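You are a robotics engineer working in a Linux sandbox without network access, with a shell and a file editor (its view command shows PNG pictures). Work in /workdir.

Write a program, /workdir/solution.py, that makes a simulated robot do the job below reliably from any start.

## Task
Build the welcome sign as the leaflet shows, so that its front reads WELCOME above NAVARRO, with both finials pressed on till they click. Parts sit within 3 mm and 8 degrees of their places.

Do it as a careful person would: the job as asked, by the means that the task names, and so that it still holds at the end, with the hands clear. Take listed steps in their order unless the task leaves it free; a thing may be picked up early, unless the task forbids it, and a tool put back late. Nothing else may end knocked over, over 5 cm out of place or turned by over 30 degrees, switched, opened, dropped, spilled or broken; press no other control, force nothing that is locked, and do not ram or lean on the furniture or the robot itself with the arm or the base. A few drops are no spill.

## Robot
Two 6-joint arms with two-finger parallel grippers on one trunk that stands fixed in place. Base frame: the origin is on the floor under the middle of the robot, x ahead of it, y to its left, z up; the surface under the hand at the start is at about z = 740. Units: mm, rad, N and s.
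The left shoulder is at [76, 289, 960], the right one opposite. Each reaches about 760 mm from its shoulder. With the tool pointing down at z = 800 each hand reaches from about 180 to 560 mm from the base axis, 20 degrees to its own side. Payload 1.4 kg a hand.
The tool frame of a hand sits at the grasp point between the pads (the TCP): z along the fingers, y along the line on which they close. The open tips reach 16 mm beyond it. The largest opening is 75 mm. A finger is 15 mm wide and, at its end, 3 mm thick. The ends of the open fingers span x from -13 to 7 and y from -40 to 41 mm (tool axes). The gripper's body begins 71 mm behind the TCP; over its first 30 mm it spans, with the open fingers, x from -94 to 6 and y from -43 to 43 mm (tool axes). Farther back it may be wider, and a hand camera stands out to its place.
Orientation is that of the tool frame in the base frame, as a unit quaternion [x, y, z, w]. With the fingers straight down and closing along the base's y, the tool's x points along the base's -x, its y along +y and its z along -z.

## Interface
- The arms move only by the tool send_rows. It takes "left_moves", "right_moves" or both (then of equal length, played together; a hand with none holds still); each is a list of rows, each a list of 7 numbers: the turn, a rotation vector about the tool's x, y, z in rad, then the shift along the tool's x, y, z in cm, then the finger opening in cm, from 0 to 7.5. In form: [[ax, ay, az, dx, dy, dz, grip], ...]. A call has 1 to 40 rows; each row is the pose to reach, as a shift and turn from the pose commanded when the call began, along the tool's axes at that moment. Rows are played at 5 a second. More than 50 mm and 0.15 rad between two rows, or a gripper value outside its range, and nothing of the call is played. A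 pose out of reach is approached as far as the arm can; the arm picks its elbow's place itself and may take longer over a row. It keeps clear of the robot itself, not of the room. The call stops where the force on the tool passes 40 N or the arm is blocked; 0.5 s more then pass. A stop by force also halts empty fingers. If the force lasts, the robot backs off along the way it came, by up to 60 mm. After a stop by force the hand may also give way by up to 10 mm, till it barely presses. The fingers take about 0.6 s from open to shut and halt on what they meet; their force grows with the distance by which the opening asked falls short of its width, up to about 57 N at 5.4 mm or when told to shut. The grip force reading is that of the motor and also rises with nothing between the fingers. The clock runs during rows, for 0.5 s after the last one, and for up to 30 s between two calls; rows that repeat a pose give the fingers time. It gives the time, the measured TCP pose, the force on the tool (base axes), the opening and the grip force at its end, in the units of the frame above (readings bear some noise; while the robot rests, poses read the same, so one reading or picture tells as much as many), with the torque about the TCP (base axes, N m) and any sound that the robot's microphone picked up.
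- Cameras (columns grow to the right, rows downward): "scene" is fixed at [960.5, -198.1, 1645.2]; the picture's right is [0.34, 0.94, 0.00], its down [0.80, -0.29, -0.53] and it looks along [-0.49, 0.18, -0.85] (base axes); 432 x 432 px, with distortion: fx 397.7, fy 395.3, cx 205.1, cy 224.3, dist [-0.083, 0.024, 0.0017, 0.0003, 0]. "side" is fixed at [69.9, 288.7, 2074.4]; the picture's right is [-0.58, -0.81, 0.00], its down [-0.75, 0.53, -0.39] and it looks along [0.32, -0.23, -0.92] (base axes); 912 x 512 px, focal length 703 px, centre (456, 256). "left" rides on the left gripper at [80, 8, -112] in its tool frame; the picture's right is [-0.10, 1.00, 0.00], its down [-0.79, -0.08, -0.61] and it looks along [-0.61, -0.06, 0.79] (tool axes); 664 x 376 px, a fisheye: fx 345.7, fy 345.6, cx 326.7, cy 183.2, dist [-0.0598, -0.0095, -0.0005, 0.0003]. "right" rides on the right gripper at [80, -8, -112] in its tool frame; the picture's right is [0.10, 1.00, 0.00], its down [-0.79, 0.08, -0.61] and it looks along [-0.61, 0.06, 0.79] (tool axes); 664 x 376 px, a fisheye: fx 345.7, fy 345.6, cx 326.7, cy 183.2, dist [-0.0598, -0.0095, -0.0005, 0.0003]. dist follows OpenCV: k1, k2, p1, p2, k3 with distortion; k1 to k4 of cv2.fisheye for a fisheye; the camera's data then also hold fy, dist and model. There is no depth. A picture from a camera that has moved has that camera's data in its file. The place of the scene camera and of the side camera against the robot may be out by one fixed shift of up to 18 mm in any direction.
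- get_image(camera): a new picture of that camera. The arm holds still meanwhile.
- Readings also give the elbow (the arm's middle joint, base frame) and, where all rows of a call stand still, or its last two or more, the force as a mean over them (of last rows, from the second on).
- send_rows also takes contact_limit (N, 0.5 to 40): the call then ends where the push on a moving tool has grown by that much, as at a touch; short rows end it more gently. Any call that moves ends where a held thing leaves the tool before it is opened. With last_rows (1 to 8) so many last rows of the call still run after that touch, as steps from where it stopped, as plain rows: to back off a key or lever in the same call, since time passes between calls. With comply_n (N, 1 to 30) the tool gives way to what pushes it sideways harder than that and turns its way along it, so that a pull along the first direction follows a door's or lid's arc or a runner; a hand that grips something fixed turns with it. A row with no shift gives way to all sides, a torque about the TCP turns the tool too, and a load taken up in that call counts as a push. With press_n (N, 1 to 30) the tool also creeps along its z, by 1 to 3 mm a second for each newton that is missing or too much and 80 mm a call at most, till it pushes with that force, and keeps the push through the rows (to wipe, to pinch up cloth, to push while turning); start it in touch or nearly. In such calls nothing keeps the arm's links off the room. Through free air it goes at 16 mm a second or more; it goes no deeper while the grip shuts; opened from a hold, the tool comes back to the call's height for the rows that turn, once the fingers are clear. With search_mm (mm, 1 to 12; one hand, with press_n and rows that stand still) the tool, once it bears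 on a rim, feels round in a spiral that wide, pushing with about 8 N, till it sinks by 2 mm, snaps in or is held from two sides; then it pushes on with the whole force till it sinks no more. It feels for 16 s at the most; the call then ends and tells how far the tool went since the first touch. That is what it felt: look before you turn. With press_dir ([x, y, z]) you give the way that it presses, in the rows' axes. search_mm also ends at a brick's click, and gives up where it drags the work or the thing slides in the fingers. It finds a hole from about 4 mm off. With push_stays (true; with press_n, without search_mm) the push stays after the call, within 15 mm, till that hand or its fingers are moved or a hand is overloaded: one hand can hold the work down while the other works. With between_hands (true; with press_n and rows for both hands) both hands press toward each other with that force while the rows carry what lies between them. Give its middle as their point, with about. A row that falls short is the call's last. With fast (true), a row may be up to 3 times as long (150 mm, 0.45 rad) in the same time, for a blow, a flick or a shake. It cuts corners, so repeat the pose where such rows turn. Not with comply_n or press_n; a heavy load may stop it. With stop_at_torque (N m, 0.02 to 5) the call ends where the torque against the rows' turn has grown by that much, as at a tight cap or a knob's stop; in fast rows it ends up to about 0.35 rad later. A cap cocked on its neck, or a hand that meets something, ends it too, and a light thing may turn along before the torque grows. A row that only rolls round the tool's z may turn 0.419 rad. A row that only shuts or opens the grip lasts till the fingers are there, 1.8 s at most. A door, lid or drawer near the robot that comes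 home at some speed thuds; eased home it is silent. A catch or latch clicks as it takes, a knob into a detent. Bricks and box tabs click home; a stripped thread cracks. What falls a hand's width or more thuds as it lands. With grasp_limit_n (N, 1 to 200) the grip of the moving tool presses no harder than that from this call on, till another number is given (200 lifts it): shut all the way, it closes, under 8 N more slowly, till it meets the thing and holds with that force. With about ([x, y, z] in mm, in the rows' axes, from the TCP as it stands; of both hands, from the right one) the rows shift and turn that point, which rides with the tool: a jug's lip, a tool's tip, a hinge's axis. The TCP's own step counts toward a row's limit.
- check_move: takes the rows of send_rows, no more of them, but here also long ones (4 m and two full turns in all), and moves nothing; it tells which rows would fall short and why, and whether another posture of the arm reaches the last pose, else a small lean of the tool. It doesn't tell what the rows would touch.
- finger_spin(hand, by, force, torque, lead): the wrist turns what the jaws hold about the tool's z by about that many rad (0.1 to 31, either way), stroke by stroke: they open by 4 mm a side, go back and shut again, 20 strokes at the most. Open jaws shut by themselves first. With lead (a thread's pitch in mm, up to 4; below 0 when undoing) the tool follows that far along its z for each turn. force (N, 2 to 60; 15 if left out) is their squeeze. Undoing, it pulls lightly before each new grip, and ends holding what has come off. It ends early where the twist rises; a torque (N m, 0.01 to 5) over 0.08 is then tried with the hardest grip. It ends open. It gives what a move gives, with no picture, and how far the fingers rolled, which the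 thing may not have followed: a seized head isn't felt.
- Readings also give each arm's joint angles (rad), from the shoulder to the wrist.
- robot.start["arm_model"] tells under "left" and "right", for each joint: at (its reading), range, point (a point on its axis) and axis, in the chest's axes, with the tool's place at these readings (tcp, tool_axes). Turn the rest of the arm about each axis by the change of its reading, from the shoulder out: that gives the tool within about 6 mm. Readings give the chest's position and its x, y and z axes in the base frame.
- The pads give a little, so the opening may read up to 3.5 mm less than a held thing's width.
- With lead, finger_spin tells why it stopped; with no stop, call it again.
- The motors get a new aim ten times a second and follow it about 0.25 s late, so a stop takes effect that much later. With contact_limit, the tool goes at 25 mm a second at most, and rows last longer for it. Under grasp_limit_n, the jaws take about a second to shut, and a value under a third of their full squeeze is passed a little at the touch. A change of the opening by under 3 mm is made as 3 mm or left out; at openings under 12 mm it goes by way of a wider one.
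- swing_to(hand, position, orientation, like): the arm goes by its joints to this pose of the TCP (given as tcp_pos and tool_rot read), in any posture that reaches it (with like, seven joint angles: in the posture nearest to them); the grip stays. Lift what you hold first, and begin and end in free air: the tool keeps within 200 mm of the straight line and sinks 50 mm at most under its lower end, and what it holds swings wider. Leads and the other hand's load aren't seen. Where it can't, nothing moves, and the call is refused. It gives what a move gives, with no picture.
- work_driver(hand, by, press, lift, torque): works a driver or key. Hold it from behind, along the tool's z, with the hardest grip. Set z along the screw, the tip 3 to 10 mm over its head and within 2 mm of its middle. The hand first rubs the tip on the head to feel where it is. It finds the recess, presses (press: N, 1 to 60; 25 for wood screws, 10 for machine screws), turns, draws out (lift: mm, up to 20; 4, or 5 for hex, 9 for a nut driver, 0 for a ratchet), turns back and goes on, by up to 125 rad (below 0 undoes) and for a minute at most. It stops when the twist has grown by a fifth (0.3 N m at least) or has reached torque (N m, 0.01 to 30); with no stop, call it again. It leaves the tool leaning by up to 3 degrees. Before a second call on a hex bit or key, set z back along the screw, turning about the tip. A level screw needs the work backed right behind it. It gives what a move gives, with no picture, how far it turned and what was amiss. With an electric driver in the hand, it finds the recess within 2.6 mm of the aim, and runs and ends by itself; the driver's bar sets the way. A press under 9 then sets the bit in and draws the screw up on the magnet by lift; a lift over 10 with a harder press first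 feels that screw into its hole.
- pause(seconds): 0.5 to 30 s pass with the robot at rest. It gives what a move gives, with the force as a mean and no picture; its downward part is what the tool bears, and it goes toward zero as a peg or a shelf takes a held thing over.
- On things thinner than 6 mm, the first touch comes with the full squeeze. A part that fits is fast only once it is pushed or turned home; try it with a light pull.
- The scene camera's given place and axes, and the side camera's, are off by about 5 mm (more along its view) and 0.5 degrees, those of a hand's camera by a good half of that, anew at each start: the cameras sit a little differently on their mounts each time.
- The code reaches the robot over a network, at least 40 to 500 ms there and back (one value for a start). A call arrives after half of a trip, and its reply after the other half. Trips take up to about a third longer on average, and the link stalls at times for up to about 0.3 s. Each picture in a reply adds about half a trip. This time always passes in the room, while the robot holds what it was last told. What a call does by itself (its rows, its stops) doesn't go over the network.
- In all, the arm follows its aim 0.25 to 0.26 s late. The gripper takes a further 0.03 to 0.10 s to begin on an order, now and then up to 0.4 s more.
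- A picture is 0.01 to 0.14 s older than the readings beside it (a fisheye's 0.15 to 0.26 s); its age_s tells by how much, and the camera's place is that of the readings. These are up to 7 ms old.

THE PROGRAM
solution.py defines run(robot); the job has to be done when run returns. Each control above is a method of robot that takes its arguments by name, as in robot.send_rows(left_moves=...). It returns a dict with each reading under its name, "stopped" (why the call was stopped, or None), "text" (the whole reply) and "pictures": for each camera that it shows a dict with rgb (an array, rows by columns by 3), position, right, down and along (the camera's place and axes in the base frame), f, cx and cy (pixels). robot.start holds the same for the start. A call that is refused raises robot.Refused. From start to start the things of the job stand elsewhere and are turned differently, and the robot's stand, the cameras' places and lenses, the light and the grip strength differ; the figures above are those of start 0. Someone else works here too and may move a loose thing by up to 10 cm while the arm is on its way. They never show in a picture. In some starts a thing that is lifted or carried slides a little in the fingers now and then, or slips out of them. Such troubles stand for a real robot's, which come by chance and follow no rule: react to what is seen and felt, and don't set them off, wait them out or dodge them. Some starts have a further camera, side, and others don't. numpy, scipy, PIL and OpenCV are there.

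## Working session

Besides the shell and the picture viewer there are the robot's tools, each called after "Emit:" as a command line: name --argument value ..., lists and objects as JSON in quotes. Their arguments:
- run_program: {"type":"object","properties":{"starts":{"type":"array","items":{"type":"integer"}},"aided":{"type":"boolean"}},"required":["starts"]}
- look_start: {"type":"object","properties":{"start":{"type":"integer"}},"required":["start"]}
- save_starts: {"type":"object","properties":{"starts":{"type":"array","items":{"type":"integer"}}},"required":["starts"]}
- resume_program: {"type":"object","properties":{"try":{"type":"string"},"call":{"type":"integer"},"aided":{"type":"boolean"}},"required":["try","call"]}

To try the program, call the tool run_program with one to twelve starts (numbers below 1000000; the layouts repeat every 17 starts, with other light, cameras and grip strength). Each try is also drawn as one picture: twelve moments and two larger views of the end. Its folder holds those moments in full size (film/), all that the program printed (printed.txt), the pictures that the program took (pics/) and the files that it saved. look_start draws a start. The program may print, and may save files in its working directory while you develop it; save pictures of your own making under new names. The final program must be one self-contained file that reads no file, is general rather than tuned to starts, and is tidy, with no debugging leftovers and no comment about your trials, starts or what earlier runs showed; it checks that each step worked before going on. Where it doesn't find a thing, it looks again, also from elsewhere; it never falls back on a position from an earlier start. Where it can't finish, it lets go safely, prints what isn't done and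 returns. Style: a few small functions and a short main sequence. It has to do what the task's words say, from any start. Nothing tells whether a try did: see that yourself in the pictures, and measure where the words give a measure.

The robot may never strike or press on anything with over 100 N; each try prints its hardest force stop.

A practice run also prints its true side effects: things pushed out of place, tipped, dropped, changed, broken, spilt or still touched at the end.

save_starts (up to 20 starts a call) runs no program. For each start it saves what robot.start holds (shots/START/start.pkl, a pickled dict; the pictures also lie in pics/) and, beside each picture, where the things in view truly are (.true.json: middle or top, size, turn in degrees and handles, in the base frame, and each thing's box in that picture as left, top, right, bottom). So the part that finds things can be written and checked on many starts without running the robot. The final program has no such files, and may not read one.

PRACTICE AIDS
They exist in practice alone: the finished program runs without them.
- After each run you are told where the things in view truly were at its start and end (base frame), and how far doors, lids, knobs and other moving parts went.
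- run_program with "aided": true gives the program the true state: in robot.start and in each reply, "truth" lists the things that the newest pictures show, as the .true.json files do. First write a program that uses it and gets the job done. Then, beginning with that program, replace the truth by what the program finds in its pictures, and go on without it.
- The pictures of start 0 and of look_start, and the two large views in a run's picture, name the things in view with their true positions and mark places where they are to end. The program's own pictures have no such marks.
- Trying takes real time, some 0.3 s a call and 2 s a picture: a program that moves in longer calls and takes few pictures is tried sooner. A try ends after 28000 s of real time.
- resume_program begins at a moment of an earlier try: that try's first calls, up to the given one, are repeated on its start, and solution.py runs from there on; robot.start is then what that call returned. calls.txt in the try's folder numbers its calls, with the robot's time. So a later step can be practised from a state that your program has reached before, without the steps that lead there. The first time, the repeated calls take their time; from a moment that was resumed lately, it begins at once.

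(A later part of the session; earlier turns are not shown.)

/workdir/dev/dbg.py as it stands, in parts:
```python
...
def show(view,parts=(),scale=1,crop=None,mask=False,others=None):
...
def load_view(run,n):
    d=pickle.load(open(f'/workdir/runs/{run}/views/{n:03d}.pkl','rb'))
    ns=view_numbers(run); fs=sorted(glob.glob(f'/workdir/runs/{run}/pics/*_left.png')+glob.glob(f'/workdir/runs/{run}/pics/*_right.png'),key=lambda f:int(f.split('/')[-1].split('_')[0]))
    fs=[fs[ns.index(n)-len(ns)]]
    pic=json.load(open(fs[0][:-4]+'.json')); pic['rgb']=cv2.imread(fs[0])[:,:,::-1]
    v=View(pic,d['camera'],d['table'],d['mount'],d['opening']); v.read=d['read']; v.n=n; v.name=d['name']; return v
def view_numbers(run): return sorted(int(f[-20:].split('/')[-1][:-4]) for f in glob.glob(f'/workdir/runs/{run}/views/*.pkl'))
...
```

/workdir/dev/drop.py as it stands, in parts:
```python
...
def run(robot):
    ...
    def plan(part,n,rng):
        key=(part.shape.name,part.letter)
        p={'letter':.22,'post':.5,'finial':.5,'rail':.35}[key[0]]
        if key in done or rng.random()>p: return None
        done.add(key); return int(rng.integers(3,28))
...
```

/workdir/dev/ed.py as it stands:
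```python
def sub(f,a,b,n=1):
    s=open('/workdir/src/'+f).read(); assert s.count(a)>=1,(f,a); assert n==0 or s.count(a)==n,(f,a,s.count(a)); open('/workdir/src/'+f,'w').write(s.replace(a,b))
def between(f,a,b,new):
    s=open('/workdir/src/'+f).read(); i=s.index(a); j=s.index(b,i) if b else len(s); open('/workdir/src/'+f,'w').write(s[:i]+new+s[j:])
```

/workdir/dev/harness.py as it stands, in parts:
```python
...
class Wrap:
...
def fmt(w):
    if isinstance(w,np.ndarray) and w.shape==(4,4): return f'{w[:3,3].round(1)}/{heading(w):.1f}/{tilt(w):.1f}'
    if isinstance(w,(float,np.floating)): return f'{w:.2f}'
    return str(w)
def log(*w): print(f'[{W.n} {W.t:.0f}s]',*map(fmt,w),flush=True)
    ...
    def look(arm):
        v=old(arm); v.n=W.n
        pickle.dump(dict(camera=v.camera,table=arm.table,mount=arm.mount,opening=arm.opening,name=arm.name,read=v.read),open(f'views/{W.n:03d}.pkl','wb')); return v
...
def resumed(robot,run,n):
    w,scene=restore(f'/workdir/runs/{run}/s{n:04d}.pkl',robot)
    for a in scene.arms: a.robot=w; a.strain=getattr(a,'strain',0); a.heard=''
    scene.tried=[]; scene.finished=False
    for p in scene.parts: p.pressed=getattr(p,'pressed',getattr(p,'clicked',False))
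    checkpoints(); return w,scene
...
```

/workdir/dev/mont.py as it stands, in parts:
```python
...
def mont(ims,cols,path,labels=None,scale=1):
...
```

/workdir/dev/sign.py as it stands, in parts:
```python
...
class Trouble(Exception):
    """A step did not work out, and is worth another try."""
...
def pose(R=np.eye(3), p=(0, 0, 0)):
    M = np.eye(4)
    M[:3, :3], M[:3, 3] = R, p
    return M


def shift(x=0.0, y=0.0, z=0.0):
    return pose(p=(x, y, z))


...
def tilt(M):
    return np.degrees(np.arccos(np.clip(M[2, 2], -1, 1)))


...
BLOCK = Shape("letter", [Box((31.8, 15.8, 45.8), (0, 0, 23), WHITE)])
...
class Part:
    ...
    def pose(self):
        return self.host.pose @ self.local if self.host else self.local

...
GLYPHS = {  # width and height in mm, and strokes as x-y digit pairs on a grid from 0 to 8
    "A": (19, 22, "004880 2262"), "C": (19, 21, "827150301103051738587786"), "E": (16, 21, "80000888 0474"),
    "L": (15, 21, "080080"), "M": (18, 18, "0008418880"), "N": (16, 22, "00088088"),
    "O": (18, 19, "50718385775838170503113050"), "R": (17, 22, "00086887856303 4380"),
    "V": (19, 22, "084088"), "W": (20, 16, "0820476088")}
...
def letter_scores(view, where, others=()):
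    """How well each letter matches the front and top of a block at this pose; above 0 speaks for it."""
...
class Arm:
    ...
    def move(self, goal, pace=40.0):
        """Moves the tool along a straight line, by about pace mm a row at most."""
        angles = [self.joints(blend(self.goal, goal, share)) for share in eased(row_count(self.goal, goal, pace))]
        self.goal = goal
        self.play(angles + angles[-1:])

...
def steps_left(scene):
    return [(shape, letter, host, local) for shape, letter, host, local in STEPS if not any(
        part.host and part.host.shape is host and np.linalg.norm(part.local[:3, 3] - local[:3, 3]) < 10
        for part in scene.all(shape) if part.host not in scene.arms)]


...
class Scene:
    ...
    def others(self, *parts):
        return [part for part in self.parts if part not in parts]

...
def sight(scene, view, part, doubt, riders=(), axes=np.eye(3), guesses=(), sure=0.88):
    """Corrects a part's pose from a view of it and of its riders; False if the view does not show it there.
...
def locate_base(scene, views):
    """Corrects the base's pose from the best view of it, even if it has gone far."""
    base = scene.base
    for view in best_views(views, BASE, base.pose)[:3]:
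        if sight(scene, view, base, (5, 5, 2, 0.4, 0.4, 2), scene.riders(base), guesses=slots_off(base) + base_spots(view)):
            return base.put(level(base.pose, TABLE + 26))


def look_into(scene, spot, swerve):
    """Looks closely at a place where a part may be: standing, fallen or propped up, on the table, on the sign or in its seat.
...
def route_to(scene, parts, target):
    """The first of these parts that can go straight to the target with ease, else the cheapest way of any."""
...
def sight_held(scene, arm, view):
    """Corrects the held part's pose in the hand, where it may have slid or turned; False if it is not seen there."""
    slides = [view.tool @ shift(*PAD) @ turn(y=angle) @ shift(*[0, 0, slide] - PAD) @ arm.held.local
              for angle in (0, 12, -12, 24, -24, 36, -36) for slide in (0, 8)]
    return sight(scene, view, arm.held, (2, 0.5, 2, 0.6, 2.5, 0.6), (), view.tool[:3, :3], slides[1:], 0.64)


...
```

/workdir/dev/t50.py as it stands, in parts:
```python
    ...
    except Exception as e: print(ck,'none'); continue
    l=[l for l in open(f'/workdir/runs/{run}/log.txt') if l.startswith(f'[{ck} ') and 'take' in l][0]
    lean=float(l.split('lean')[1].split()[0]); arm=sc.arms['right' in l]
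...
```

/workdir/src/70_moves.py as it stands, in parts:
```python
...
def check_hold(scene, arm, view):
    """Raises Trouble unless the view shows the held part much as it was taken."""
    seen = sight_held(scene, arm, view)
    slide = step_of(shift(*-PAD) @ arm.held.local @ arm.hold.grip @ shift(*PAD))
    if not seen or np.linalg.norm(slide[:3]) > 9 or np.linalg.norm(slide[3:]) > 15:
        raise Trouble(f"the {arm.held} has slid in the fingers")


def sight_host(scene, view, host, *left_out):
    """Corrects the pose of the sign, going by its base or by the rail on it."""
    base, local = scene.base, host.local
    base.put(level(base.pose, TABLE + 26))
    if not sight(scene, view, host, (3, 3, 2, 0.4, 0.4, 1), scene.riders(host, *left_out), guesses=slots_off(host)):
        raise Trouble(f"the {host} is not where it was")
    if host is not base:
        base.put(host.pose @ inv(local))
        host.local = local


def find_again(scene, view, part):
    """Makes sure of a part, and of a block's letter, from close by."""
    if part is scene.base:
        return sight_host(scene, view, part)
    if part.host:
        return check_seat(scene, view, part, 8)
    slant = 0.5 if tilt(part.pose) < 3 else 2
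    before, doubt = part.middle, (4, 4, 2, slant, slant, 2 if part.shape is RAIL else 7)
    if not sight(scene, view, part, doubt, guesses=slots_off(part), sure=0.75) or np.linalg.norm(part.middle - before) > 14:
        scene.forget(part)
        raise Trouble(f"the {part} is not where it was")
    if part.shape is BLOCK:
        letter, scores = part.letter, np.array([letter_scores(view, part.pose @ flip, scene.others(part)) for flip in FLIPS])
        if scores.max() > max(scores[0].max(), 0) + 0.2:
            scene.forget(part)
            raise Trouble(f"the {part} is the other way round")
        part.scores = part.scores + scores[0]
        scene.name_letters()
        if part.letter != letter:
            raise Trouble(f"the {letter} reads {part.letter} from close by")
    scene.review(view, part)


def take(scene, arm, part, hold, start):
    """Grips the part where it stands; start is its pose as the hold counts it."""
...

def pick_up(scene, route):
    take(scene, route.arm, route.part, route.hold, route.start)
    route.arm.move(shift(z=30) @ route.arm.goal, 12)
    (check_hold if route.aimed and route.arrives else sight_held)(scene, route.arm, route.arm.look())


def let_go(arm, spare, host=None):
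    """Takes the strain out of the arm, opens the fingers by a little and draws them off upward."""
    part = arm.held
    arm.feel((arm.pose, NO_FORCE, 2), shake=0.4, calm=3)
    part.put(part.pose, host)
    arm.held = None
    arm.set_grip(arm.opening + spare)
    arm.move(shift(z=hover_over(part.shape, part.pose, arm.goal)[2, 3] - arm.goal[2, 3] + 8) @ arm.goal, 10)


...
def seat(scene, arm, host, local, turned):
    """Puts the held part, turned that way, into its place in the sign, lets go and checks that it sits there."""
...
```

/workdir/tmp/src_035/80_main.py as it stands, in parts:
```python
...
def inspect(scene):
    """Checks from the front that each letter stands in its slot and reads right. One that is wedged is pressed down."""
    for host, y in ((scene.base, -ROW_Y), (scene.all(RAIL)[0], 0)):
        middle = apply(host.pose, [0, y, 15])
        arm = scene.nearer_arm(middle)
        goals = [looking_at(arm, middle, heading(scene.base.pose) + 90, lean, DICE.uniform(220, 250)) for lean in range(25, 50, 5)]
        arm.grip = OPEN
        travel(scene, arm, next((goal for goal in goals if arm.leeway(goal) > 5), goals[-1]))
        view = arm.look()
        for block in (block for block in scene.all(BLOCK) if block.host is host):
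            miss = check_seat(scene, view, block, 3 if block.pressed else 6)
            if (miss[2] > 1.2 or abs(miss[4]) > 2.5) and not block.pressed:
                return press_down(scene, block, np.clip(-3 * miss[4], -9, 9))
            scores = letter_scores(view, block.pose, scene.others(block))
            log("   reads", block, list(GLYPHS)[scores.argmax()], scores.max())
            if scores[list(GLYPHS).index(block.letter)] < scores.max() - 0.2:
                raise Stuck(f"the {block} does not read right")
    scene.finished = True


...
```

View /workdir/tmp/a.png

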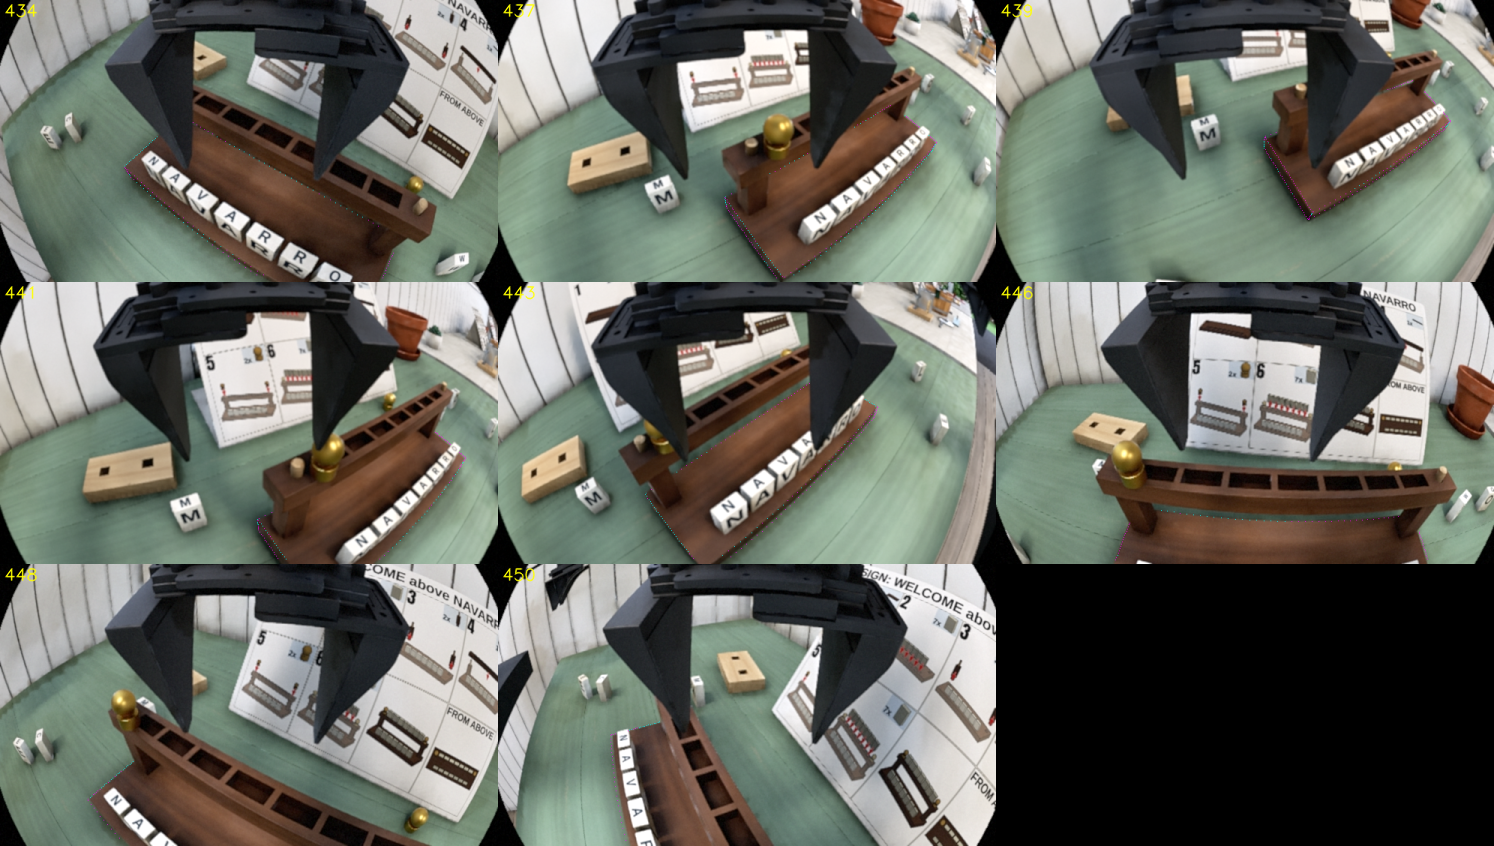

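```bash
cd /workdir/dev; cat > t56.py <<'E'
"offline look_into after a loss: run checkpoint name index x y z views..."
from harness import *
run,ck,name,idx=sys.argv[1],int(sys.argv[2]),sys.argv[3],int(sys.argv[4]); spot=np.array(sys.argv[5:8],float)
n0,scene=pickle.load(open(f'/workdir/runs/{run}/s{ck:04d}.pkl','rb'))
V=[load_view(run,int(m)) for m in sys.argv[8:]]
p=[p for p in scene.parts if str(p)==name and not p.host][idx]; print('without',p,fmt(p.pose)); scene.parts.remove(p)
sign.log=lambda *w: print(*map(fmt,w)); locate_base(scene,V); sign.look_at=lambda *a: V
t=time.time(); look_into(scene,spot,0); print(time.time()-t)
mont([show(v,scene.parts[-1:],2,(spot,440,440),others=scene.parts) for v in V],3,'/workdir/tmp/a.png')
part=scene.parts[-1]
for sh,l,h,loc in steps_left(scene):
    if sh is part.shape:
        r=route_to(scene,[part],scene.all(h)[0].pose@loc); print(bool(r), r and (r.total,r.arm.name,r.arrives)); break
E
python3 t56.py 035_start45 418 finial 0 492 58 865 437 446 448; grep -n "take finial" ../runs/035_start45/log.txt ../runs/035_start44/log.txt; python3 t56.py 035_start44 519 finial 0 478 -148 865 540 542 556
```

```text
without finial [ 344.9 -124.7  740. ]/-147.2/0.0
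   sight base [ 0.68 -1.2   0.16 -0.16 -0.04 -0.27] 0.69 754
stray [492.  58. 865.]
   seen finial [489.3  56.7 853.6]/-90.3/0.2 0.69
found finial [489.3  56.7 853.6]/-90.3/0.2 0.69
2.596395492553711
True (np.float64(15.523109018802643), 'left', True)
../runs/035_start45/log.txt:344:[403 936s] take finial right [ 571.9 -328.7  740. ]/-89.9/0.0 lean 19.96 final True
../runs/035_start45/log.txt:356:[418 977s] take finial left [ 344.9 -124.7  740. ]/-147.2/0.0 lean 20.00 final True
../runs/035_start44/log.txt:437:[519 1177s] take finial right [ 620.2 -182.6  740. ]/-75.0/0.0 lean 20.05 final True
without finial [ 620.2 -182.6  740. ]/-90.0/0.0
   sight base [ 0.69 -4.74 -1.53 -0.39  0.08  0.6 ] 0.80 521
stray [ 478. -148.  865.]
   seen finial [ 476.1 -147.5  853.6]/-130.2/0.5 0.75
   seen finial [ 464.6 -145.3  865.2]/-98.5/86.1 0.55
   seen finial [ 476.9 -147.7  853.4]/-129.8/1.9 0.65
found finial [ 476.1 -147.5  853.6]/-130.2/0.5 0.75
3.2279715538024902
True (np.float64(22.264289140701294), 'left', True)
```

View /workdir/tmp/a.png

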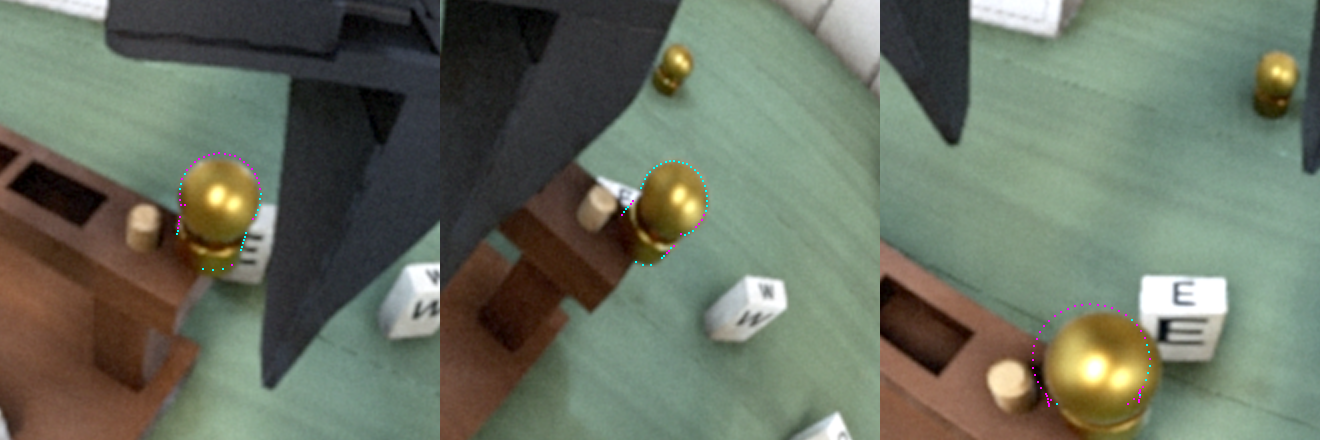

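```bash
cd /workdir/dev; cat > t57.py <<'E'
from harness import *
import re
sign.log=lambda *a:None; out=[]
for run in sys.argv[1:]:
    L=open(f'/workdir/runs/{run}/log.txt').read().splitlines(); ns=view_numbers(run)
    for l in L:
        m=re.match(r'\[(\d+) .*take letter (\w) \w+ \[([^\]]*)\]',l)
        if not m: continue
        ck=int(m.group(1))
        try: scene=pickle.load(open(f'/workdir/runs/{run}/s{ck:04d}.pkl','rb'))[1]
        except Exception: continue
        xyz=np.array(m.group(3).split(),float); p=min(scene.all(BLOCK),key=lambda b:np.linalg.norm(b.pose[:3,3]-xyz))
        n=[n for n in ns if n>ck][0]; v=load_view(run,n)
        if not sight(scene,v,p,(4,4,2,2,2,7)): continue
        s=letter_scores(v,p.pose,scene.others(p)); own=s[list(GLYPHS).index(m.group(2))]
        out.append((own-s.max(),own,s.max(),run,n,m.group(2),list(GLYPHS)[s.argmax()],round(tilt(p.pose))))
print(len(out),np.percentile([o[1] for o in out],[1,5,25,50,75]))
for o in sorted(out)[:14]: print(*map(fmt,o))
print()
for o in sorted(out,key=lambda o:o[1])[:14]: print(*map(fmt,o))
E
python3 t57.py 029_start19 029_start20 029_start21 029_start22 035_start39 035_start40 035_start41 035_start42 035_start43 035_start44 035_start45 035_start46 032_start32
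```

```text
Traceback (most recent call last):
  File "/workdir/dev/t57.py", line 13, in <module>
    n=[n for n in ns if n>ck][0]; v=load_view(run,n)
      ~~~~~~~~~~~~~~~~~~~~~~~^^^
IndexError: list index out of range
```

```bash
cd /workdir/dev; sed -i 's/        n=\[n for n in ns if n>ck\]\[0\]; v=load_view(run,n)/        if ck>=ns[-1]: continue\n        n=[n for n in ns if n>ck][0]; v=load_view(run,n)/' t57.py; python3 t57.py 029_start19 029_start20 029_start21 029_start22 035_start39 035_start40 035_start41 035_start42 035_start43 035_start44 035_start45 035_start46 032_start32
```

```text
174 [-0.29  0.    0.51  0.6   0.64]
-0.23 -0.52 -0.29 035_start46 212 N L 2
-0.15 -0.25 -0.10 035_start46 198 N A 90
-0.03 -0.13 -0.10 035_start40 193 A E 91
-0.01 0.01 0.02 035_start43 306 R E 89
0.00 -0.40 -0.40 035_start46 741 O A 89
0.00 0.00 0.00 029_start22 219 A A 178
0.00 0.00 0.00 035_start40 202 A A 90
0.00 0.00 0.00 035_start40 208 A A 90
0.00 0.00 0.00 035_start40 217 A A 90
0.00 0.00 0.00 035_start40 226 A A 91
0.00 0.00 0.00 035_start40 235 A A 91
0.00 0.00 0.00 035_start40 245 A A 91
0.00 0.00 0.00 035_start40 254 A A 90
0.00 0.00 0.00 035_start40 263 A A 90

-0.23 -0.52 -0.29 035_start46 212 N L 2
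0.00 -0.40 -0.40 035_start46 741 O A 89
-0.15 -0.25 -0.10 035_start46 198 N A 90
-0.03 -0.13 -0.10 035_start40 193 A E 91
0.00 0.00 0.00 029_start22 219 A A 178
0.00 0.00 0.00 035_start40 202 A A 90
0.00 0.00 0.00 035_start40 208 A A 90
0.00 0.00 0.00 035_start40 217 A A 90
0.00 0.00 0.00 035_start40 226 A A 91
0.00 0.00 0.00 035_start40 235 A A 91
0.00 0.00 0.00 035_start40 245 A A 91
0.00 0.00 0.00 035_start40 254 A A 90
0.00 0.00 0.00 035_start40 263 A A 90
0.00 0.00 0.00 035_start40 273 A A 90
```

```bash
cd /workdir/dev; cat > t58.py <<'E'
from harness import *
import re
sign.log=lambda *a:None; out=[]
for run in sys.argv[1:]:
    L=open(f'/workdir/runs/{run}/log.txt').read().splitlines(); ns=view_numbers(run)
    for i,l in enumerate(L):
        m=re.match(r'\[(\d+) .*take letter (\w) (\w+) \[([^\]]*)\]/([-\d.]+)/([-\d.]+) lean ([\d.]+) final True',l)
        if not m: continue
        ck=int(m.group(1))
        nxt=[x for x in L[i+1:i+16]]; 
        k=[j for j,x in enumerate(nxt) if '== adv' in x or 'TROUBLE' in x]
        if not any('miss' in x for x in nxt[:k[0] if k else 99]): continue
        try: scene=pickle.load(open(f'/workdir/runs/{run}/s{ck:04d}.pkl','rb'))[1]
        except Exception: continue
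        xyz=np.array(m.group(4).split(),float); p=min(scene.all(BLOCK),key=lambda b:np.linalg.norm(b.pose[:3,3]-xyz))
        arm=scene.arms[m.group(3)=='right']; lean=float(m.group(7)); hold=min(HOLDS[BLOCK][:7],key=lambda h:abs(180-tilt(h.grip)-lean))
        n=[n for n in ns if n>ck][1]; v=load_view(run,n); arm.pose=v.tool; arm.held=p; p.host=arm; p.local=inv(hold.grip)
        if not sight_held(scene,arm,v): continue
        s=letter_scores(v,p.pose); own=s[list(GLYPHS).index(m.group(2))]; s2=np.sort(s)
        out.append((own-s.max(),own,s.max(),run,n,m.group(2),list(GLYPHS)[s.argmax()],lean,s2[-1]-s2[-2]))
print(len(out),np.percentile([o[1] for o in out],[1,5,25,50,75]),np.percentile([o[-1] for o in out],[1,5,25,50,75]))
for o in sorted(out)[:4]: print(*map(fmt,o))
print()
for o in sorted(out,key=lambda o:o[1])[:10]: print(*map(fmt,o))
E
python3 t58.py 029_start19 029_start20 029_start21 029_start22 035_start39 035_start40 035_start41 035_start42 035_start43 035_start44 035_start45 035_start46 032_start32
```

```text
119 [0.4  0.46 0.55 0.6  0.63] [0.14 0.14 0.26 0.41 0.61]
-0.88 -0.32 0.56 035_start40 307 A E 25.07 0.29
0.00 0.40 0.40 032_start32 398 W W 30.07 0.51
0.00 0.40 0.40 035_start43 636 W W 25.00 0.47
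0.00 0.41 0.41 029_start21 1126 W W 25.00 0.49

-0.88 -0.32 0.56 035_start40 307 A E 25.07 0.29
0.00 0.40 0.40 032_start32 398 W W 30.07 0.51
0.00 0.40 0.40 035_start43 636 W W 25.00 0.47
0.00 0.41 0.41 029_start21 1126 W W 25.00 0.49
0.00 0.43 0.43 035_start46 675 W W 35.04 0.48
0.00 0.44 0.44 035_start43 771 M M 35.24 0.37
0.00 0.46 0.46 029_start19 740 M M 35.24 0.38
0.00 0.47 0.47 032_start32 501 M M 25.00 0.44
0.00 0.48 0.48 035_start46 827 M M 25.00 0.44
0.00 0.51 0.51 035_start43 325 R R 25.00 0.23
```

```bash
cd /workdir/dev; python3 - <<'E'
from ed import *
between('70_moves.py','def pick_up(scene, route):','def let_go','''def pick_up(scene, route):
    """Takes and lifts a part, and returns a view of it in the hand."""
    take(scene, route.arm, route.part, route.hold, route.start)
    route.arm.move(shift(z=30) @ route.arm.goal, 12)
    return route.arm.look()


''')
sub('70_moves.py','''    pick_up(scene, route)
    log("   to", route.end)
''','''    sight_held(scene, route.arm, pick_up(scene, route))
    log("   to", route.end)
''')
sub('70_moves.py','''def sight_host(scene''','''def reads_right(view, block, others=()):
    """Whether the view bears out a block's letter. If not, what it shows outweighs what was read before."""
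    scores = letter_scores(view, block.pose, others)
    log("   reads", block, list(GLYPHS)[scores.argmax()], scores.max())
    right = scores[list(GLYPHS).index(block.letter)] > max(scores.max() - 0.2, -0.1)
    block.scores = block.scores + (1 if right else 10) * scores
    return right


def sight_host(scene''')
sub('70_moves.py','if scores.max() > max(scores[0].max(), 0) + 0.2:','if scores.max() > max(scores[0].max(), 0) + 0.2 or scores[0].max() < -0.2:')
sub('80_main.py','''    pick_up(scene, route)
    seat(''','''    view = pick_up(scene, route)
    check_hold(scene, route.arm, view)
    if shape is BLOCK and not reads_right(view, route.part):
        raise Trouble(f"the block in the hand is no {letter}")
    seat(''')
sub('80_main.py','''            scores = letter_scores(view, block.pose, scene.others(block))
            log("   reads", block, list(GLYPHS)[scores.argmax()], scores.max())
            if scores[list(GLYPHS).index(block.letter)] < scores.max() - 0.2:
''','''            if not reads_right(view, block, scene.others(block)):
''')
E
./build.sh; python3 -c "import sign"; sed -i 's/^    scene.tried=\[\]; scene.finished=False/    scene.tried=[]; scene.finished=False\n    for a in scene.arms: a.width=getattr(a,"width",0)/' harness.py; python3 t17.py 2>&1 | tail -15
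```

```text
Traceback (most recent call last):
  File "/workdir/dev/t17.py", line 29, in <module>
    mont(ims,2,'/workdir/tmp/a.png',scale=.7)
    ~~~~^^^^^^^^^^^^^^^^^^^^^^^^^^^^^^^^^^^^^
  File "/workdir/dev/mont.py", line 3, in mont
    h=max(i.shape[0] for i in ims); w=max(i.shape[1] for i in ims)
ValueError: max() iterable argument is empty
```

```bash
cd /workdir; sed -i "s/p={'letter':.22,'post':.5,'finial':.5,'rail':.35}/p={'letter':.12,'post':.35,'finial':.75,'rail':.2}/; s/key=(part.shape.name,part.letter)/key=(part.shape.name,part.letter if part.shape is not FINIAL else str(sum(k[0]=='finial' for k in done)>0))/" dev/drop.py; cat dev/drop.py; cp dev/drop.py solution.py
```

```text
import sys; sys.path.insert(0,'/workdir/dev')
from harness import *
def run(robot):
    w=setup(robot); checkpoints(); done=set()
    def plan(part,n,rng):
        key=(part.shape.name,part.letter if part.shape is not FINIAL else str(sum(k[0]=='finial' for k in done)>0))
        p={'letter':.12,'post':.35,'finial':.75,'rail':.2}[key[0]]
        if key in done or rng.random()>p: return None
        done.add(key); return int(rng.integers(3,28))
    drops(plan,int(robot.start['left_tcp_pos'][0]*10)); quiet(sign.run,w)
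```

Emit:
run_program --starts '[47,48,49,50,51,52,53,54]'

```text
start 47: the program ran to its end; ended at 1763 s after 764 calls; force stops 0; side effects: none; picture: runs/037_start47/film.png
truly, at the start (base frame, mm): sign base middle [493.0, 96.0, 753.0], turned -90.0 degrees; sign post middle [647.0, 456.0, 808.0], turned -106.0 degrees; sign post middle [627.0, 388.0, 808.0], turned -106.0 degrees; letter rail middle [394.0, 7.0, 751.0], turned -90.0 degrees; letter block middle [620.0, -277.0, 763.0], turned -87.0 degrees; letter block middle [480.0, 340.0, 763.0], turned -95.0 degrees; letter block middle [384.0, -241.0, 763.0], turned -113.0 degrees; letter block middle [329.0, 332.0, 763.0], turned -114.0 degrees; letter block middle [542.0, -117.0, 763.0], turned -125.0 degrees; letter block middle [623.0, 262.0, 763.0], turned -71.0 degrees; letter block middle [464.0, -146.0, 763.0], turned -126.0 degrees; letter block middle [501.0, 446.0, 763.0], turned -123.0 degrees; letter block middle [435.0, -245.0, 763.0], turned -71.0 degrees; letter block middle [431.0, 414.0, 763.0], turned -60.0 degrees; letter block middle [525.0, 332.0, 763.0], turned -78.0 degrees; letter block middle [646.0, -225.0, 763.0], turned -94.0 degrees
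truly, at the end (base frame, mm): sign base middle [489.0, 95.0, 753.0], turned -91.0 degrees; sign post middle [525.0, 244.0, 808.0], turned 179.0 degrees; sign post middle [520.0, -56.0, 808.0], turned 179.0 degrees; letter rail middle [523.0, 95.0, 843.0], turned -91.0 degrees; letter block middle [524.0, 209.0, 865.0], turned -91.0 degrees; letter block middle [524.0, 171.0, 865.0], turned -91.0 degrees; letter block middle [523.0, 133.0, 865.0], turned -92.0 degrees; letter block middle [523.0, 95.0, 865.0], turned -91.0 degrees; letter block middle [453.0, -19.0, 777.0], turned -91.0 degrees; letter block middle [522.0, 19.0, 865.0], turned -91.0 degrees; letter block middle [521.0, -19.0, 865.0], turned -91.0 degrees; letter block middle [457.0, 210.0, 777.0], turned -93.0 degrees; letter block middle [456.0, 172.0, 777.0], turned -91.0 degrees; letter block middle [456.0, 134.0, 777.0], turned -91.0 degrees; letter block middle [455.0, 96.0, 777.0], turned -91.0 degrees; letter block middle [454.0, 20.0, 777.0], turned -91.0 degrees
[115 190s] TROUBLE dev drop
[384 840s] TROUBLE dev drop
[432 953s] TROUBLE dev drop
[531 1188s] TROUBLE the finial is not where it was
[762 1751s]    reads letter O O 0.57
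The sign is built.

start 48: the program ran to its end; ended at 1647 s after 706 calls; force stops 0; side effects: none; picture: runs/037_start48/film.png
truly, at the start (base frame, mm): sign base middle [615.0, 53.0, 753.0], turned -79.0 degrees; sign post middle [643.0, 364.0, 808.0], turned -89.0 degrees; sign post middle [645.0, 294.0, 808.0], turned -89.0 degrees; letter rail middle [427.0, -16.0, 751.0], turned -77.0 degrees; letter block middle [537.0, -304.0, 763.0], turned -78.0 degrees; letter block middle [455.0, 323.0, 763.0], turned -84.0 degrees; letter block middle [527.0, -253.0, 763.0], turned -98.0 degrees; letter block middle [545.0, 391.0, 763.0], turned -61.0 degrees; letter block middle [612.0, -168.0, 763.0], turned -99.0 degrees; letter block middle [477.0, 249.0, 763.0], turned -92.0 degrees; letter block middle [404.0, -230.0, 763.0], turned -69.0 degrees; letter block middle [553.0, 463.0, 763.0], turned -122.0 degrees; letter block middle [532.0, -159.0, 763.0], turned -96.0 degrees; letter block middle [376.0, 410.0, 763.0], turned -125.0 degrees; letter block middle [559.0, 310.0, 763.0], turned -55.0 degrees; letter block middle [456.0, -262.0, 763.0], turned -100.0 degrees
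truly, at the end (base frame, mm): sign base middle [448.0, 38.0, 753.0], turned -89.0 degrees; sign post middle [484.0, -111.0, 808.0], turned -179.0 degrees; sign post middle [479.0, 189.0, 808.0], turned 1.0 degrees; letter rail middle [481.0, 40.0, 843.0], turned -89.0 degrees; letter block middle [479.0, 153.0, 865.0], turned -89.0 degrees; letter block middle [480.0, 116.0, 865.0], turned -89.0 degrees; letter block middle [481.0, 78.0, 865.0], turned -89.0 degrees; letter block middle [481.0, 39.0, 865.0], turned -89.0 degrees; letter block middle [415.0, -77.0, 777.0], turned -89.0 degrees; letter block middle [483.0, -36.0, 865.0], turned -89.0 degrees; letter block middle [483.0, -75.0, 865.0], turned -89.0 degrees; letter block middle [412.0, 152.0, 777.0], turned -89.0 degrees; letter block middle [414.0, 38.0, 777.0], turned -91.0 degrees; letter block middle [413.0, 76.0, 777.0], turned -89.0 degrees; letter block middle [412.0, 114.0, 777.0], turned -89.0 degrees; letter block middle [415.0, -38.0, 777.0], turned -89.0 degrees
[125 218s] TROUBLE the letter N is the other way round
[280 592s] TROUBLE dev drop
[412 924s] TROUBLE dev drop
[440 976s] TROUBLE dev drop
[490 1082s] TROUBLE the fingers did not close on the finial
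[704 1634s]    reads letter M M 0.43
The sign is built.

start 49: the program ran to its end; ended at 1595 s after 706 calls; force stops 0; side effects: none; picture: runs/037_start49/film.png
truly, at the start (base frame, mm): sign base middle [524.0, -51.0, 753.0], turned -70.0 degrees; sign post middle [629.0, 274.0, 808.0], turned -96.0 degrees; sign post middle [622.0, 205.0, 808.0], turned -96.0 degrees; letter rail middle [315.0, -64.0, 751.0], turned -79.0 degrees; letter block middle [346.0, -342.0, 763.0], turned -127.0 degrees; letter block middle [343.0, 250.0, 763.0], turned -84.0 degrees; letter block middle [289.0, -330.0, 763.0], turned -99.0 degrees; letter block middle [322.0, 179.0, 763.0], turned -85.0 degrees; letter block middle [507.0, -265.0, 763.0], turned -72.0 degrees; letter block middle [473.0, 168.0, 763.0], turned -62.0 degrees; letter block middle [514.0, -373.0, 763.0], turned -75.0 degrees; letter block middle [437.0, 380.0, 763.0], turned -84.0 degrees; letter block middle [416.0, -334.0, 763.0], turned -119.0 degrees; letter block middle [405.0, 250.0, 763.0], turned -121.0 degrees; letter block middle [517.0, 216.0, 763.0], turned -66.0 degrees; letter block middle [380.0, -269.0, 763.0], turned -69.0 degrees
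truly, at the end (base frame, mm): sign base middle [439.0, -51.0, 753.0], turned -89.0 degrees; sign post middle [471.0, 99.0, 808.0], turned -89.0 degrees; sign post middle [474.0, -200.0, 808.0], turned 91.0 degrees; letter rail middle [473.0, -50.0, 843.0], turned -89.0 degrees; letter block middle [471.0, 64.0, 865.0], turned -89.0 degrees; letter block middle [471.0, 26.0, 865.0], turned -89.0 degrees; letter block middle [472.0, -12.0, 865.0], turned -90.0 degrees; letter block middle [473.0, -50.0, 865.0], turned -89.0 degrees; letter block middle [406.0, -165.0, 777.0], turned -89.0 degrees; letter block middle [474.0, -125.0, 865.0], turned -90.0 degrees; letter block middle [473.0, -164.0, 865.0], turned -89.0 degrees; letter block middle [404.0, 63.0, 777.0], turned -91.0 degrees; letter block middle [405.0, -51.0, 777.0], turned -91.0 degrees; letter block middle [404.0, -13.0, 777.0], turned -89.0 degrees; letter block middle [404.0, 25.0, 777.0], turned -91.0 degrees; letter block middle [406.0, -127.0, 777.0], turned -89.0 degrees
[220 450s] TROUBLE dev drop
[221 451s] TROUBLE the post has slipped
[347 753s] TROUBLE dev drop
[376 804s] TROUBLE dev drop
[500 1079s] TROUBLE dev drop
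[563 1245s] TROUBLE the letter O is the other way round
[604 1337s] TROUBLE dev drop
[704 1582s]    reads letter O O 0.56
The sign is built.

start 50: the program ran to its end; ended at 1652 s after 728 calls; force stops 0; side effects: none; picture: runs/037_start50/film.png
truly, at the start (base frame, mm): sign base middle [575.0, -18.0, 753.0], turned -85.0 degrees; sign post middle [642.0, 349.0, 808.0], turned -76.0 degrees; sign post middle [659.0, 281.0, 808.0], turned -76.0 degrees; letter rail middle [399.0, -40.0, 751.0], turned -107.0 degrees; letter block middle [621.0, -358.0, 763.0], turned -79.0 degrees; letter block middle [573.0, 377.0, 763.0], turned -84.0 degrees; letter block middle [399.0, -314.0, 763.0], turned -114.0 degrees; letter block middle [401.0, 197.0, 763.0], turned -67.0 degrees; letter block middle [559.0, -255.0, 763.0], turned -91.0 degrees; letter block middle [492.0, 203.0, 763.0], turned -100.0 degrees; letter block middle [375.0, -262.0, 763.0], turned -110.0 degrees; letter block middle [517.0, 360.0, 763.0], turned -62.0 degrees; letter block middle [486.0, -363.0, 763.0], turned -92.0 degrees; letter block middle [399.0, 265.0, 763.0], turned -127.0 degrees; letter block middle [565.0, 317.0, 763.0], turned -104.0 degrees; letter block middle [564.0, -306.0, 763.0], turned -101.0 degrees
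truly, at the end (base frame, mm): sign base middle [445.0, -5.0, 753.0], turned -89.0 degrees; sign post middle [476.0, 145.0, 808.0], turned -179.0 degrees; sign post middle [482.0, -155.0, 808.0], turned -179.0 degrees; letter rail middle [479.0, -4.0, 843.0], turned -89.0 degrees; letter block middle [476.0, 110.0, 865.0], turned -89.0 degrees; letter block middle [477.0, 72.0, 865.0], turned -89.0 degrees; letter block middle [478.0, 34.0, 865.0], turned -89.0 degrees; letter block middle [478.0, -4.0, 865.0], turned -89.0 degrees; letter block middle [413.0, -121.0, 777.0], turned -89.0 degrees; letter block middle [480.0, -80.0, 865.0], turned -90.0 degrees; letter block middle [481.0, -118.0, 865.0], turned -89.0 degrees; letter block middle [409.0, 108.0, 777.0], turned -90.0 degrees; letter block middle [411.0, -6.0, 777.0], turned -90.0 degrees; letter block middle [411.0, 32.0, 777.0], turned -89.0 degrees; letter block middle [410.0, 70.0, 777.0], turned -90.0 degrees; letter block middle [413.0, -82.0, 777.0], turned -89.0 degrees
[151 270s] TROUBLE dev drop
[286 578s] TROUBLE dev drop
[287 580s] TROUBLE the post has slipped
[402 853s] TROUBLE dev drop
[432 911s] TROUBLE dev drop
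[726 1639s]    reads letter W W 0.44
The sign is built.

start 51: the program ran to its end; ended at 1384 s after 644 calls; force stops 0; side effects: none; picture: runs/037_start51/film.png
truly, at the start (base frame, mm): sign base middle [576.0, 4.0, 753.0], turned -97.0 degrees; sign post middle [619.0, 319.0, 808.0], turned -104.0 degrees; sign post middle [602.0, 251.0, 808.0], turned -104.0 degrees; letter rail middle [365.0, -38.0, 751.0], turned -82.0 degrees; letter block middle [603.0, -322.0, 763.0], turned -83.0 degrees; letter block middle [514.0, 339.0, 763.0], turned -91.0 degrees; letter block middle [373.0, -401.0, 763.0], turned -73.0 degrees; letter block middle [320.0, 264.0, 763.0], turned -58.0 degrees; letter block middle [454.0, -175.0, 763.0], turned -63.0 degrees; letter block middle [503.0, 218.0, 763.0], turned -69.0 degrees; letter block middle [463.0, -269.0, 763.0], turned -80.0 degrees; letter block middle [464.0, 428.0, 763.0], turned -89.0 degrees; letter block middle [513.0, -247.0, 763.0], turned -61.0 degrees; letter block middle [375.0, 314.0, 763.0], turned -112.0 degrees; letter block middle [495.0, 284.0, 763.0], turned -103.0 degrees; letter block middle [583.0, -238.0, 763.0], turned -108.0 degrees
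truly, at the end (base frame, mm): sign base middle [449.0, 1.0, 753.0], turned -81.0 degrees; sign post middle [460.0, 155.0, 808.0], turned -81.0 degrees; sign post middle [506.0, -142.0, 808.0], turned -170.0 degrees; letter rail middle [441.0, -3.0, 777.0], turned -82.0 degrees; letter block middle [603.0, -322.0, 763.0], turned -83.0 degrees; letter block middle [514.0, 339.0, 763.0], turned -91.0 degrees; letter block middle [373.0, -401.0, 763.0], turned -73.0 degrees; letter block middle [320.0, 264.0, 763.0], turned -58.0 degrees; letter block middle [443.0, -256.0, 763.0], turned -79.0 degrees; letter block middle [503.0, 218.0, 763.0], turned -69.0 degrees; letter block middle [463.0, -269.0, 763.0], turned -80.0 degrees; letter block middle [398.0, 109.0, 777.0], turned -81.0 degrees; letter block middle [416.0, -4.0, 777.0], turned -81.0 degrees; letter block middle [410.0, 33.0, 777.0], turned -82.0 degrees; letter block middle [404.0, 71.0, 777.0], turned -82.0 degrees; letter block middle [427.0, -79.0, 777.0], turned -82.0 degrees
[90 145s] TROUBLE dev drop
[249 539s] TROUBLE dev drop
[314 689s] TROUBLE dev drop
[638 1366s] stray [479.55   8.26 885.91]
The sign is not done: could not find every rail. Still to be put in: rail, finial, finial, letter W, letter E, letter L, letter C, letter O, letter M,

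start 52: the program ran to its end; ended at 1246 s after 630 calls; force stops 0; side effects: sign finial1 is still touched; picture: runs/037_start52/film.png
truly, at the start (base frame, mm): sign base middle [529.0, 46.0, 753.0], turned -99.0 degrees; sign post middle [614.0, 416.0, 808.0], turned -90.0 degrees; sign post middle [614.0, 346.0, 808.0], turned -90.0 degrees; letter rail middle [382.0, 47.0, 751.0], turned -90.0 degrees; letter block middle [566.0, -339.0, 763.0], turned -112.0 degrees; letter block middle [530.0, 390.0, 763.0], turned -101.0 degrees; letter block middle [377.0, -264.0, 763.0], turned -71.0 degrees; letter block middle [405.0, 404.0, 763.0], turned -80.0 degrees; letter block middle [650.0, -85.0, 763.0], turned -64.0 degrees; letter block middle [618.0, 266.0, 763.0], turned -115.0 degrees; letter block middle [479.0, -226.0, 763.0], turned -105.0 degrees; letter block middle [484.0, 355.0, 763.0], turned -59.0 degrees; letter block middle [459.0, -300.0, 763.0], turned -62.0 degrees; letter block middle [320.0, 376.0, 763.0], turned -97.0 degrees; letter block middle [508.0, 272.0, 763.0], turned -93.0 degrees; letter block middle [649.0, -222.0, 763.0], turned -134.0 degrees
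truly, at the end (base frame, mm): sign base middle [463.0, 16.0, 753.0], turned -88.0 degrees; sign post middle [502.0, -133.0, 808.0], turned 92.0 degrees; sign post middle [492.0, 167.0, 808.0], turned 2.0 degrees; letter rail middle [496.0, 17.0, 843.0], turned -88.0 degrees; letter block middle [564.0, -341.0, 763.0], turned -108.0 degrees; letter block middle [530.0, 390.0, 763.0], turned -101.0 degrees; letter block middle [377.0, -264.0, 763.0], turned -71.0 degrees; letter block middle [405.0, 404.0, 763.0], turned -80.0 degrees; letter block middle [433.0, -100.0, 777.0], turned -88.0 degrees; letter block middle [618.0, 266.0, 763.0], turned -115.0 degrees; letter block middle [479.0, -226.0, 763.0], turned -105.0 degrees; letter block middle [425.0, 129.0, 777.0], turned -88.0 degrees; letter block middle [429.0, 15.0, 777.0], turned -89.0 degrees; letter block middle [428.0, 53.0, 777.0], turned -88.0 degrees; letter block middle [427.0, 91.0, 777.0], turned -90.0 degrees; letter block middle [432.0, -61.0, 777.0], turned -89.0 degrees
[87 130s] TROUBLE stopped in row 5 (left hand): the held thing left the tool; the commanded pose is now the measured one
[208 408s] TROUBLE dev drop
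[318 653s] TROUBLE dev drop
[434 933s] TROUBLE dev drop
[464 995s] TROUBLE dev drop
[622 1227s] stray [367.09 -49.2  925.95]
The sign is not done: could not find every finial. Still to be put in: finial, finial, letter W, letter E, letter L, letter C, letter O, letter M, let

start 53: the program ran to its end; ended at 1562 s after 597 calls; force stops 0; side effects: none; picture: runs/037_start53/film.png
truly, at the start (base frame, mm): sign base middle [505.0, 11.0, 753.0], turned -94.0 degrees; sign post middle [674.0, 288.0, 808.0], turned -66.0 degrees; sign post middle [703.0, 224.0, 808.0], turned -66.0 degrees; letter rail middle [375.0, 4.0, 751.0], turned -98.0 degrees; letter block middle [560.0, -369.0, 763.0], turned -114.0 degrees; letter block middle [505.0, 347.0, 763.0], turned -71.0 degrees; letter block middle [446.0, -428.0, 763.0], turned -63.0 degrees; letter block middle [402.0, 257.0, 763.0], turned -87.0 degrees; letter block middle [616.0, -173.0, 763.0], turned -83.0 degrees; letter block middle [485.0, 234.0, 763.0], turned -107.0 degrees; letter block middle [442.0, -274.0, 763.0], turned -107.0 degrees; letter block middle [578.0, 342.0, 763.0], turned -123.0 degrees; letter block middle [538.0, -226.0, 763.0], turned -61.0 degrees; letter block middle [324.0, 246.0, 763.0], turned -118.0 degrees; letter block middle [521.0, 292.0, 763.0], turned -61.0 degrees; letter block middle [444.0, -220.0, 763.0], turned -118.0 degrees
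truly, at the end (base frame, mm): sign base middle [442.0, 0.0, 753.0], turned -90.0 degrees; sign post middle [475.0, 150.0, 808.0], turned -90.0 degrees; sign post middle [476.0, -150.0, 808.0], turned -180.0 degrees; letter rail middle [475.0, 1.0, 843.0], turned -90.0 degrees; letter block middle [559.0, -370.0, 763.0], turned -114.0 degrees; letter block middle [505.0, 347.0, 763.0], turned -71.0 degrees; letter block middle [446.0, -428.0, 763.0], turned -63.0 degrees; letter block middle [402.0, 257.0, 763.0], turned -87.0 degrees; letter block middle [408.0, -114.0, 777.0], turned -89.0 degrees; letter block middle [485.0, 240.0, 763.0], turned -113.0 degrees; letter block middle [442.0, -274.0, 763.0], turned -107.0 degrees; letter block middle [407.0, 114.0, 777.0], turned -90.0 degrees; letter block middle [407.0, 76.0, 777.0], turned -91.0 degrees; letter block middle [407.0, 38.0, 777.0], turned -91.0 degrees; letter block middle [408.0, 0.0, 777.0], turned -91.0 degrees; letter block middle [408.0, -76.0, 777.0], turned -90.0 degrees
[540 1337s] TROUBLE the right hand is held up
[547 1365s] TROUBLE the right hand is held up
[554 1394s] TROUBLE the right hand is held up
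[561 1422s] TROUBLE the right hand is held up
[568 1449s] TROUBLE the right hand is held up
[574 1474s] TROUBLE the right hand is held up
[581 1502s] TROUBLE the right hand is held up
[588 1528s] TROUBLE the right hand is held up
[594 1553s] TROUBLE the right hand is held up
The sign is not done: the right hand is held up. Still to be put in: finial, letter W, letter E, letter L, letter C, letter O, letter M, letter E.

start 54: the program ran to its end; ended at 1635 s after 738 calls; force stops 0; side effects: none; picture: runs/037_start54/film.png
truly, at the start (base frame, mm): sign base middle [518.0, -51.0, 753.0], turned -94.0 degrees; sign post middle [567.0, 251.0, 808.0], turned -97.0 degrees; sign post middle [558.0, 182.0, 808.0], turned -97.0 degrees; letter rail middle [337.0, -97.0, 751.0], turned -102.0 degrees; letter block middle [583.0, -372.0, 763.0], turned -100.0 degrees; letter block middle [434.0, 279.0, 763.0], turned -109.0 degrees; letter block middle [330.0, -460.0, 763.0], turned -110.0 degrees; letter block middle [275.0, 141.0, 763.0], turned -55.0 degrees; letter block middle [428.0, -291.0, 763.0], turned -78.0 degrees; letter block middle [437.0, 197.0, 763.0], turned -86.0 degrees; letter block middle [258.0, -282.0, 763.0], turned -74.0 degrees; letter block middle [374.0, 379.0, 763.0], turned -117.0 degrees; letter block middle [398.0, -348.0, 763.0], turned -90.0 degrees; letter block middle [297.0, 307.0, 763.0], turned -105.0 degrees; letter block middle [485.0, 236.0, 763.0], turned -66.0 degrees; letter block middle [526.0, -309.0, 763.0], turned -122.0 degrees
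truly, at the end (base frame, mm): sign base middle [452.0, -41.0, 753.0], turned -90.0 degrees; sign post middle [486.0, 109.0, 808.0], turned -90.0 degrees; sign post middle [486.0, -192.0, 808.0], turned 90.0 degrees; letter rail middle [486.0, -41.0, 843.0], turned -90.0 degrees; letter block middle [486.0, 73.0, 865.0], turned -90.0 degrees; letter block middle [486.0, 35.0, 865.0], turned -90.0 degrees; letter block middle [486.0, -3.0, 865.0], turned -90.0 degrees; letter block middle [486.0, -41.0, 865.0], turned -90.0 degrees; letter block middle [418.0, -155.0, 777.0], turned -91.0 degrees; letter block middle [486.0, -117.0, 865.0], turned -92.0 degrees; letter block middle [486.0, -155.0, 865.0], turned -90.0 degrees; letter block middle [418.0, 73.0, 777.0], turned -91.0 degrees; letter block middle [418.0, 35.0, 777.0], turned -91.0 degrees; letter block middle [418.0, -3.0, 777.0], turned -91.0 degrees; letter block middle [418.0, -41.0, 777.0], turned -92.0 degrees; letter block middle [418.0, -117.0, 777.0], turned -92.0 degrees
[118 194s] TROUBLE dev drop
[326 685s] TROUBLE stopped in row 6 (left hand): the held thing left the tool; the commanded pose is now the measured one
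[373 792s] TROUBLE dev drop
[401 838s] TROUBLE dev drop
[473 1003s] TROUBLE stopped in row 8 (right hand): the held thing left the tool; the commanded pose is now the measured one
[684 1512s] TROUBLE dev drop
[736 1622s]    reads letter E E 0.52
The sign is built.
```

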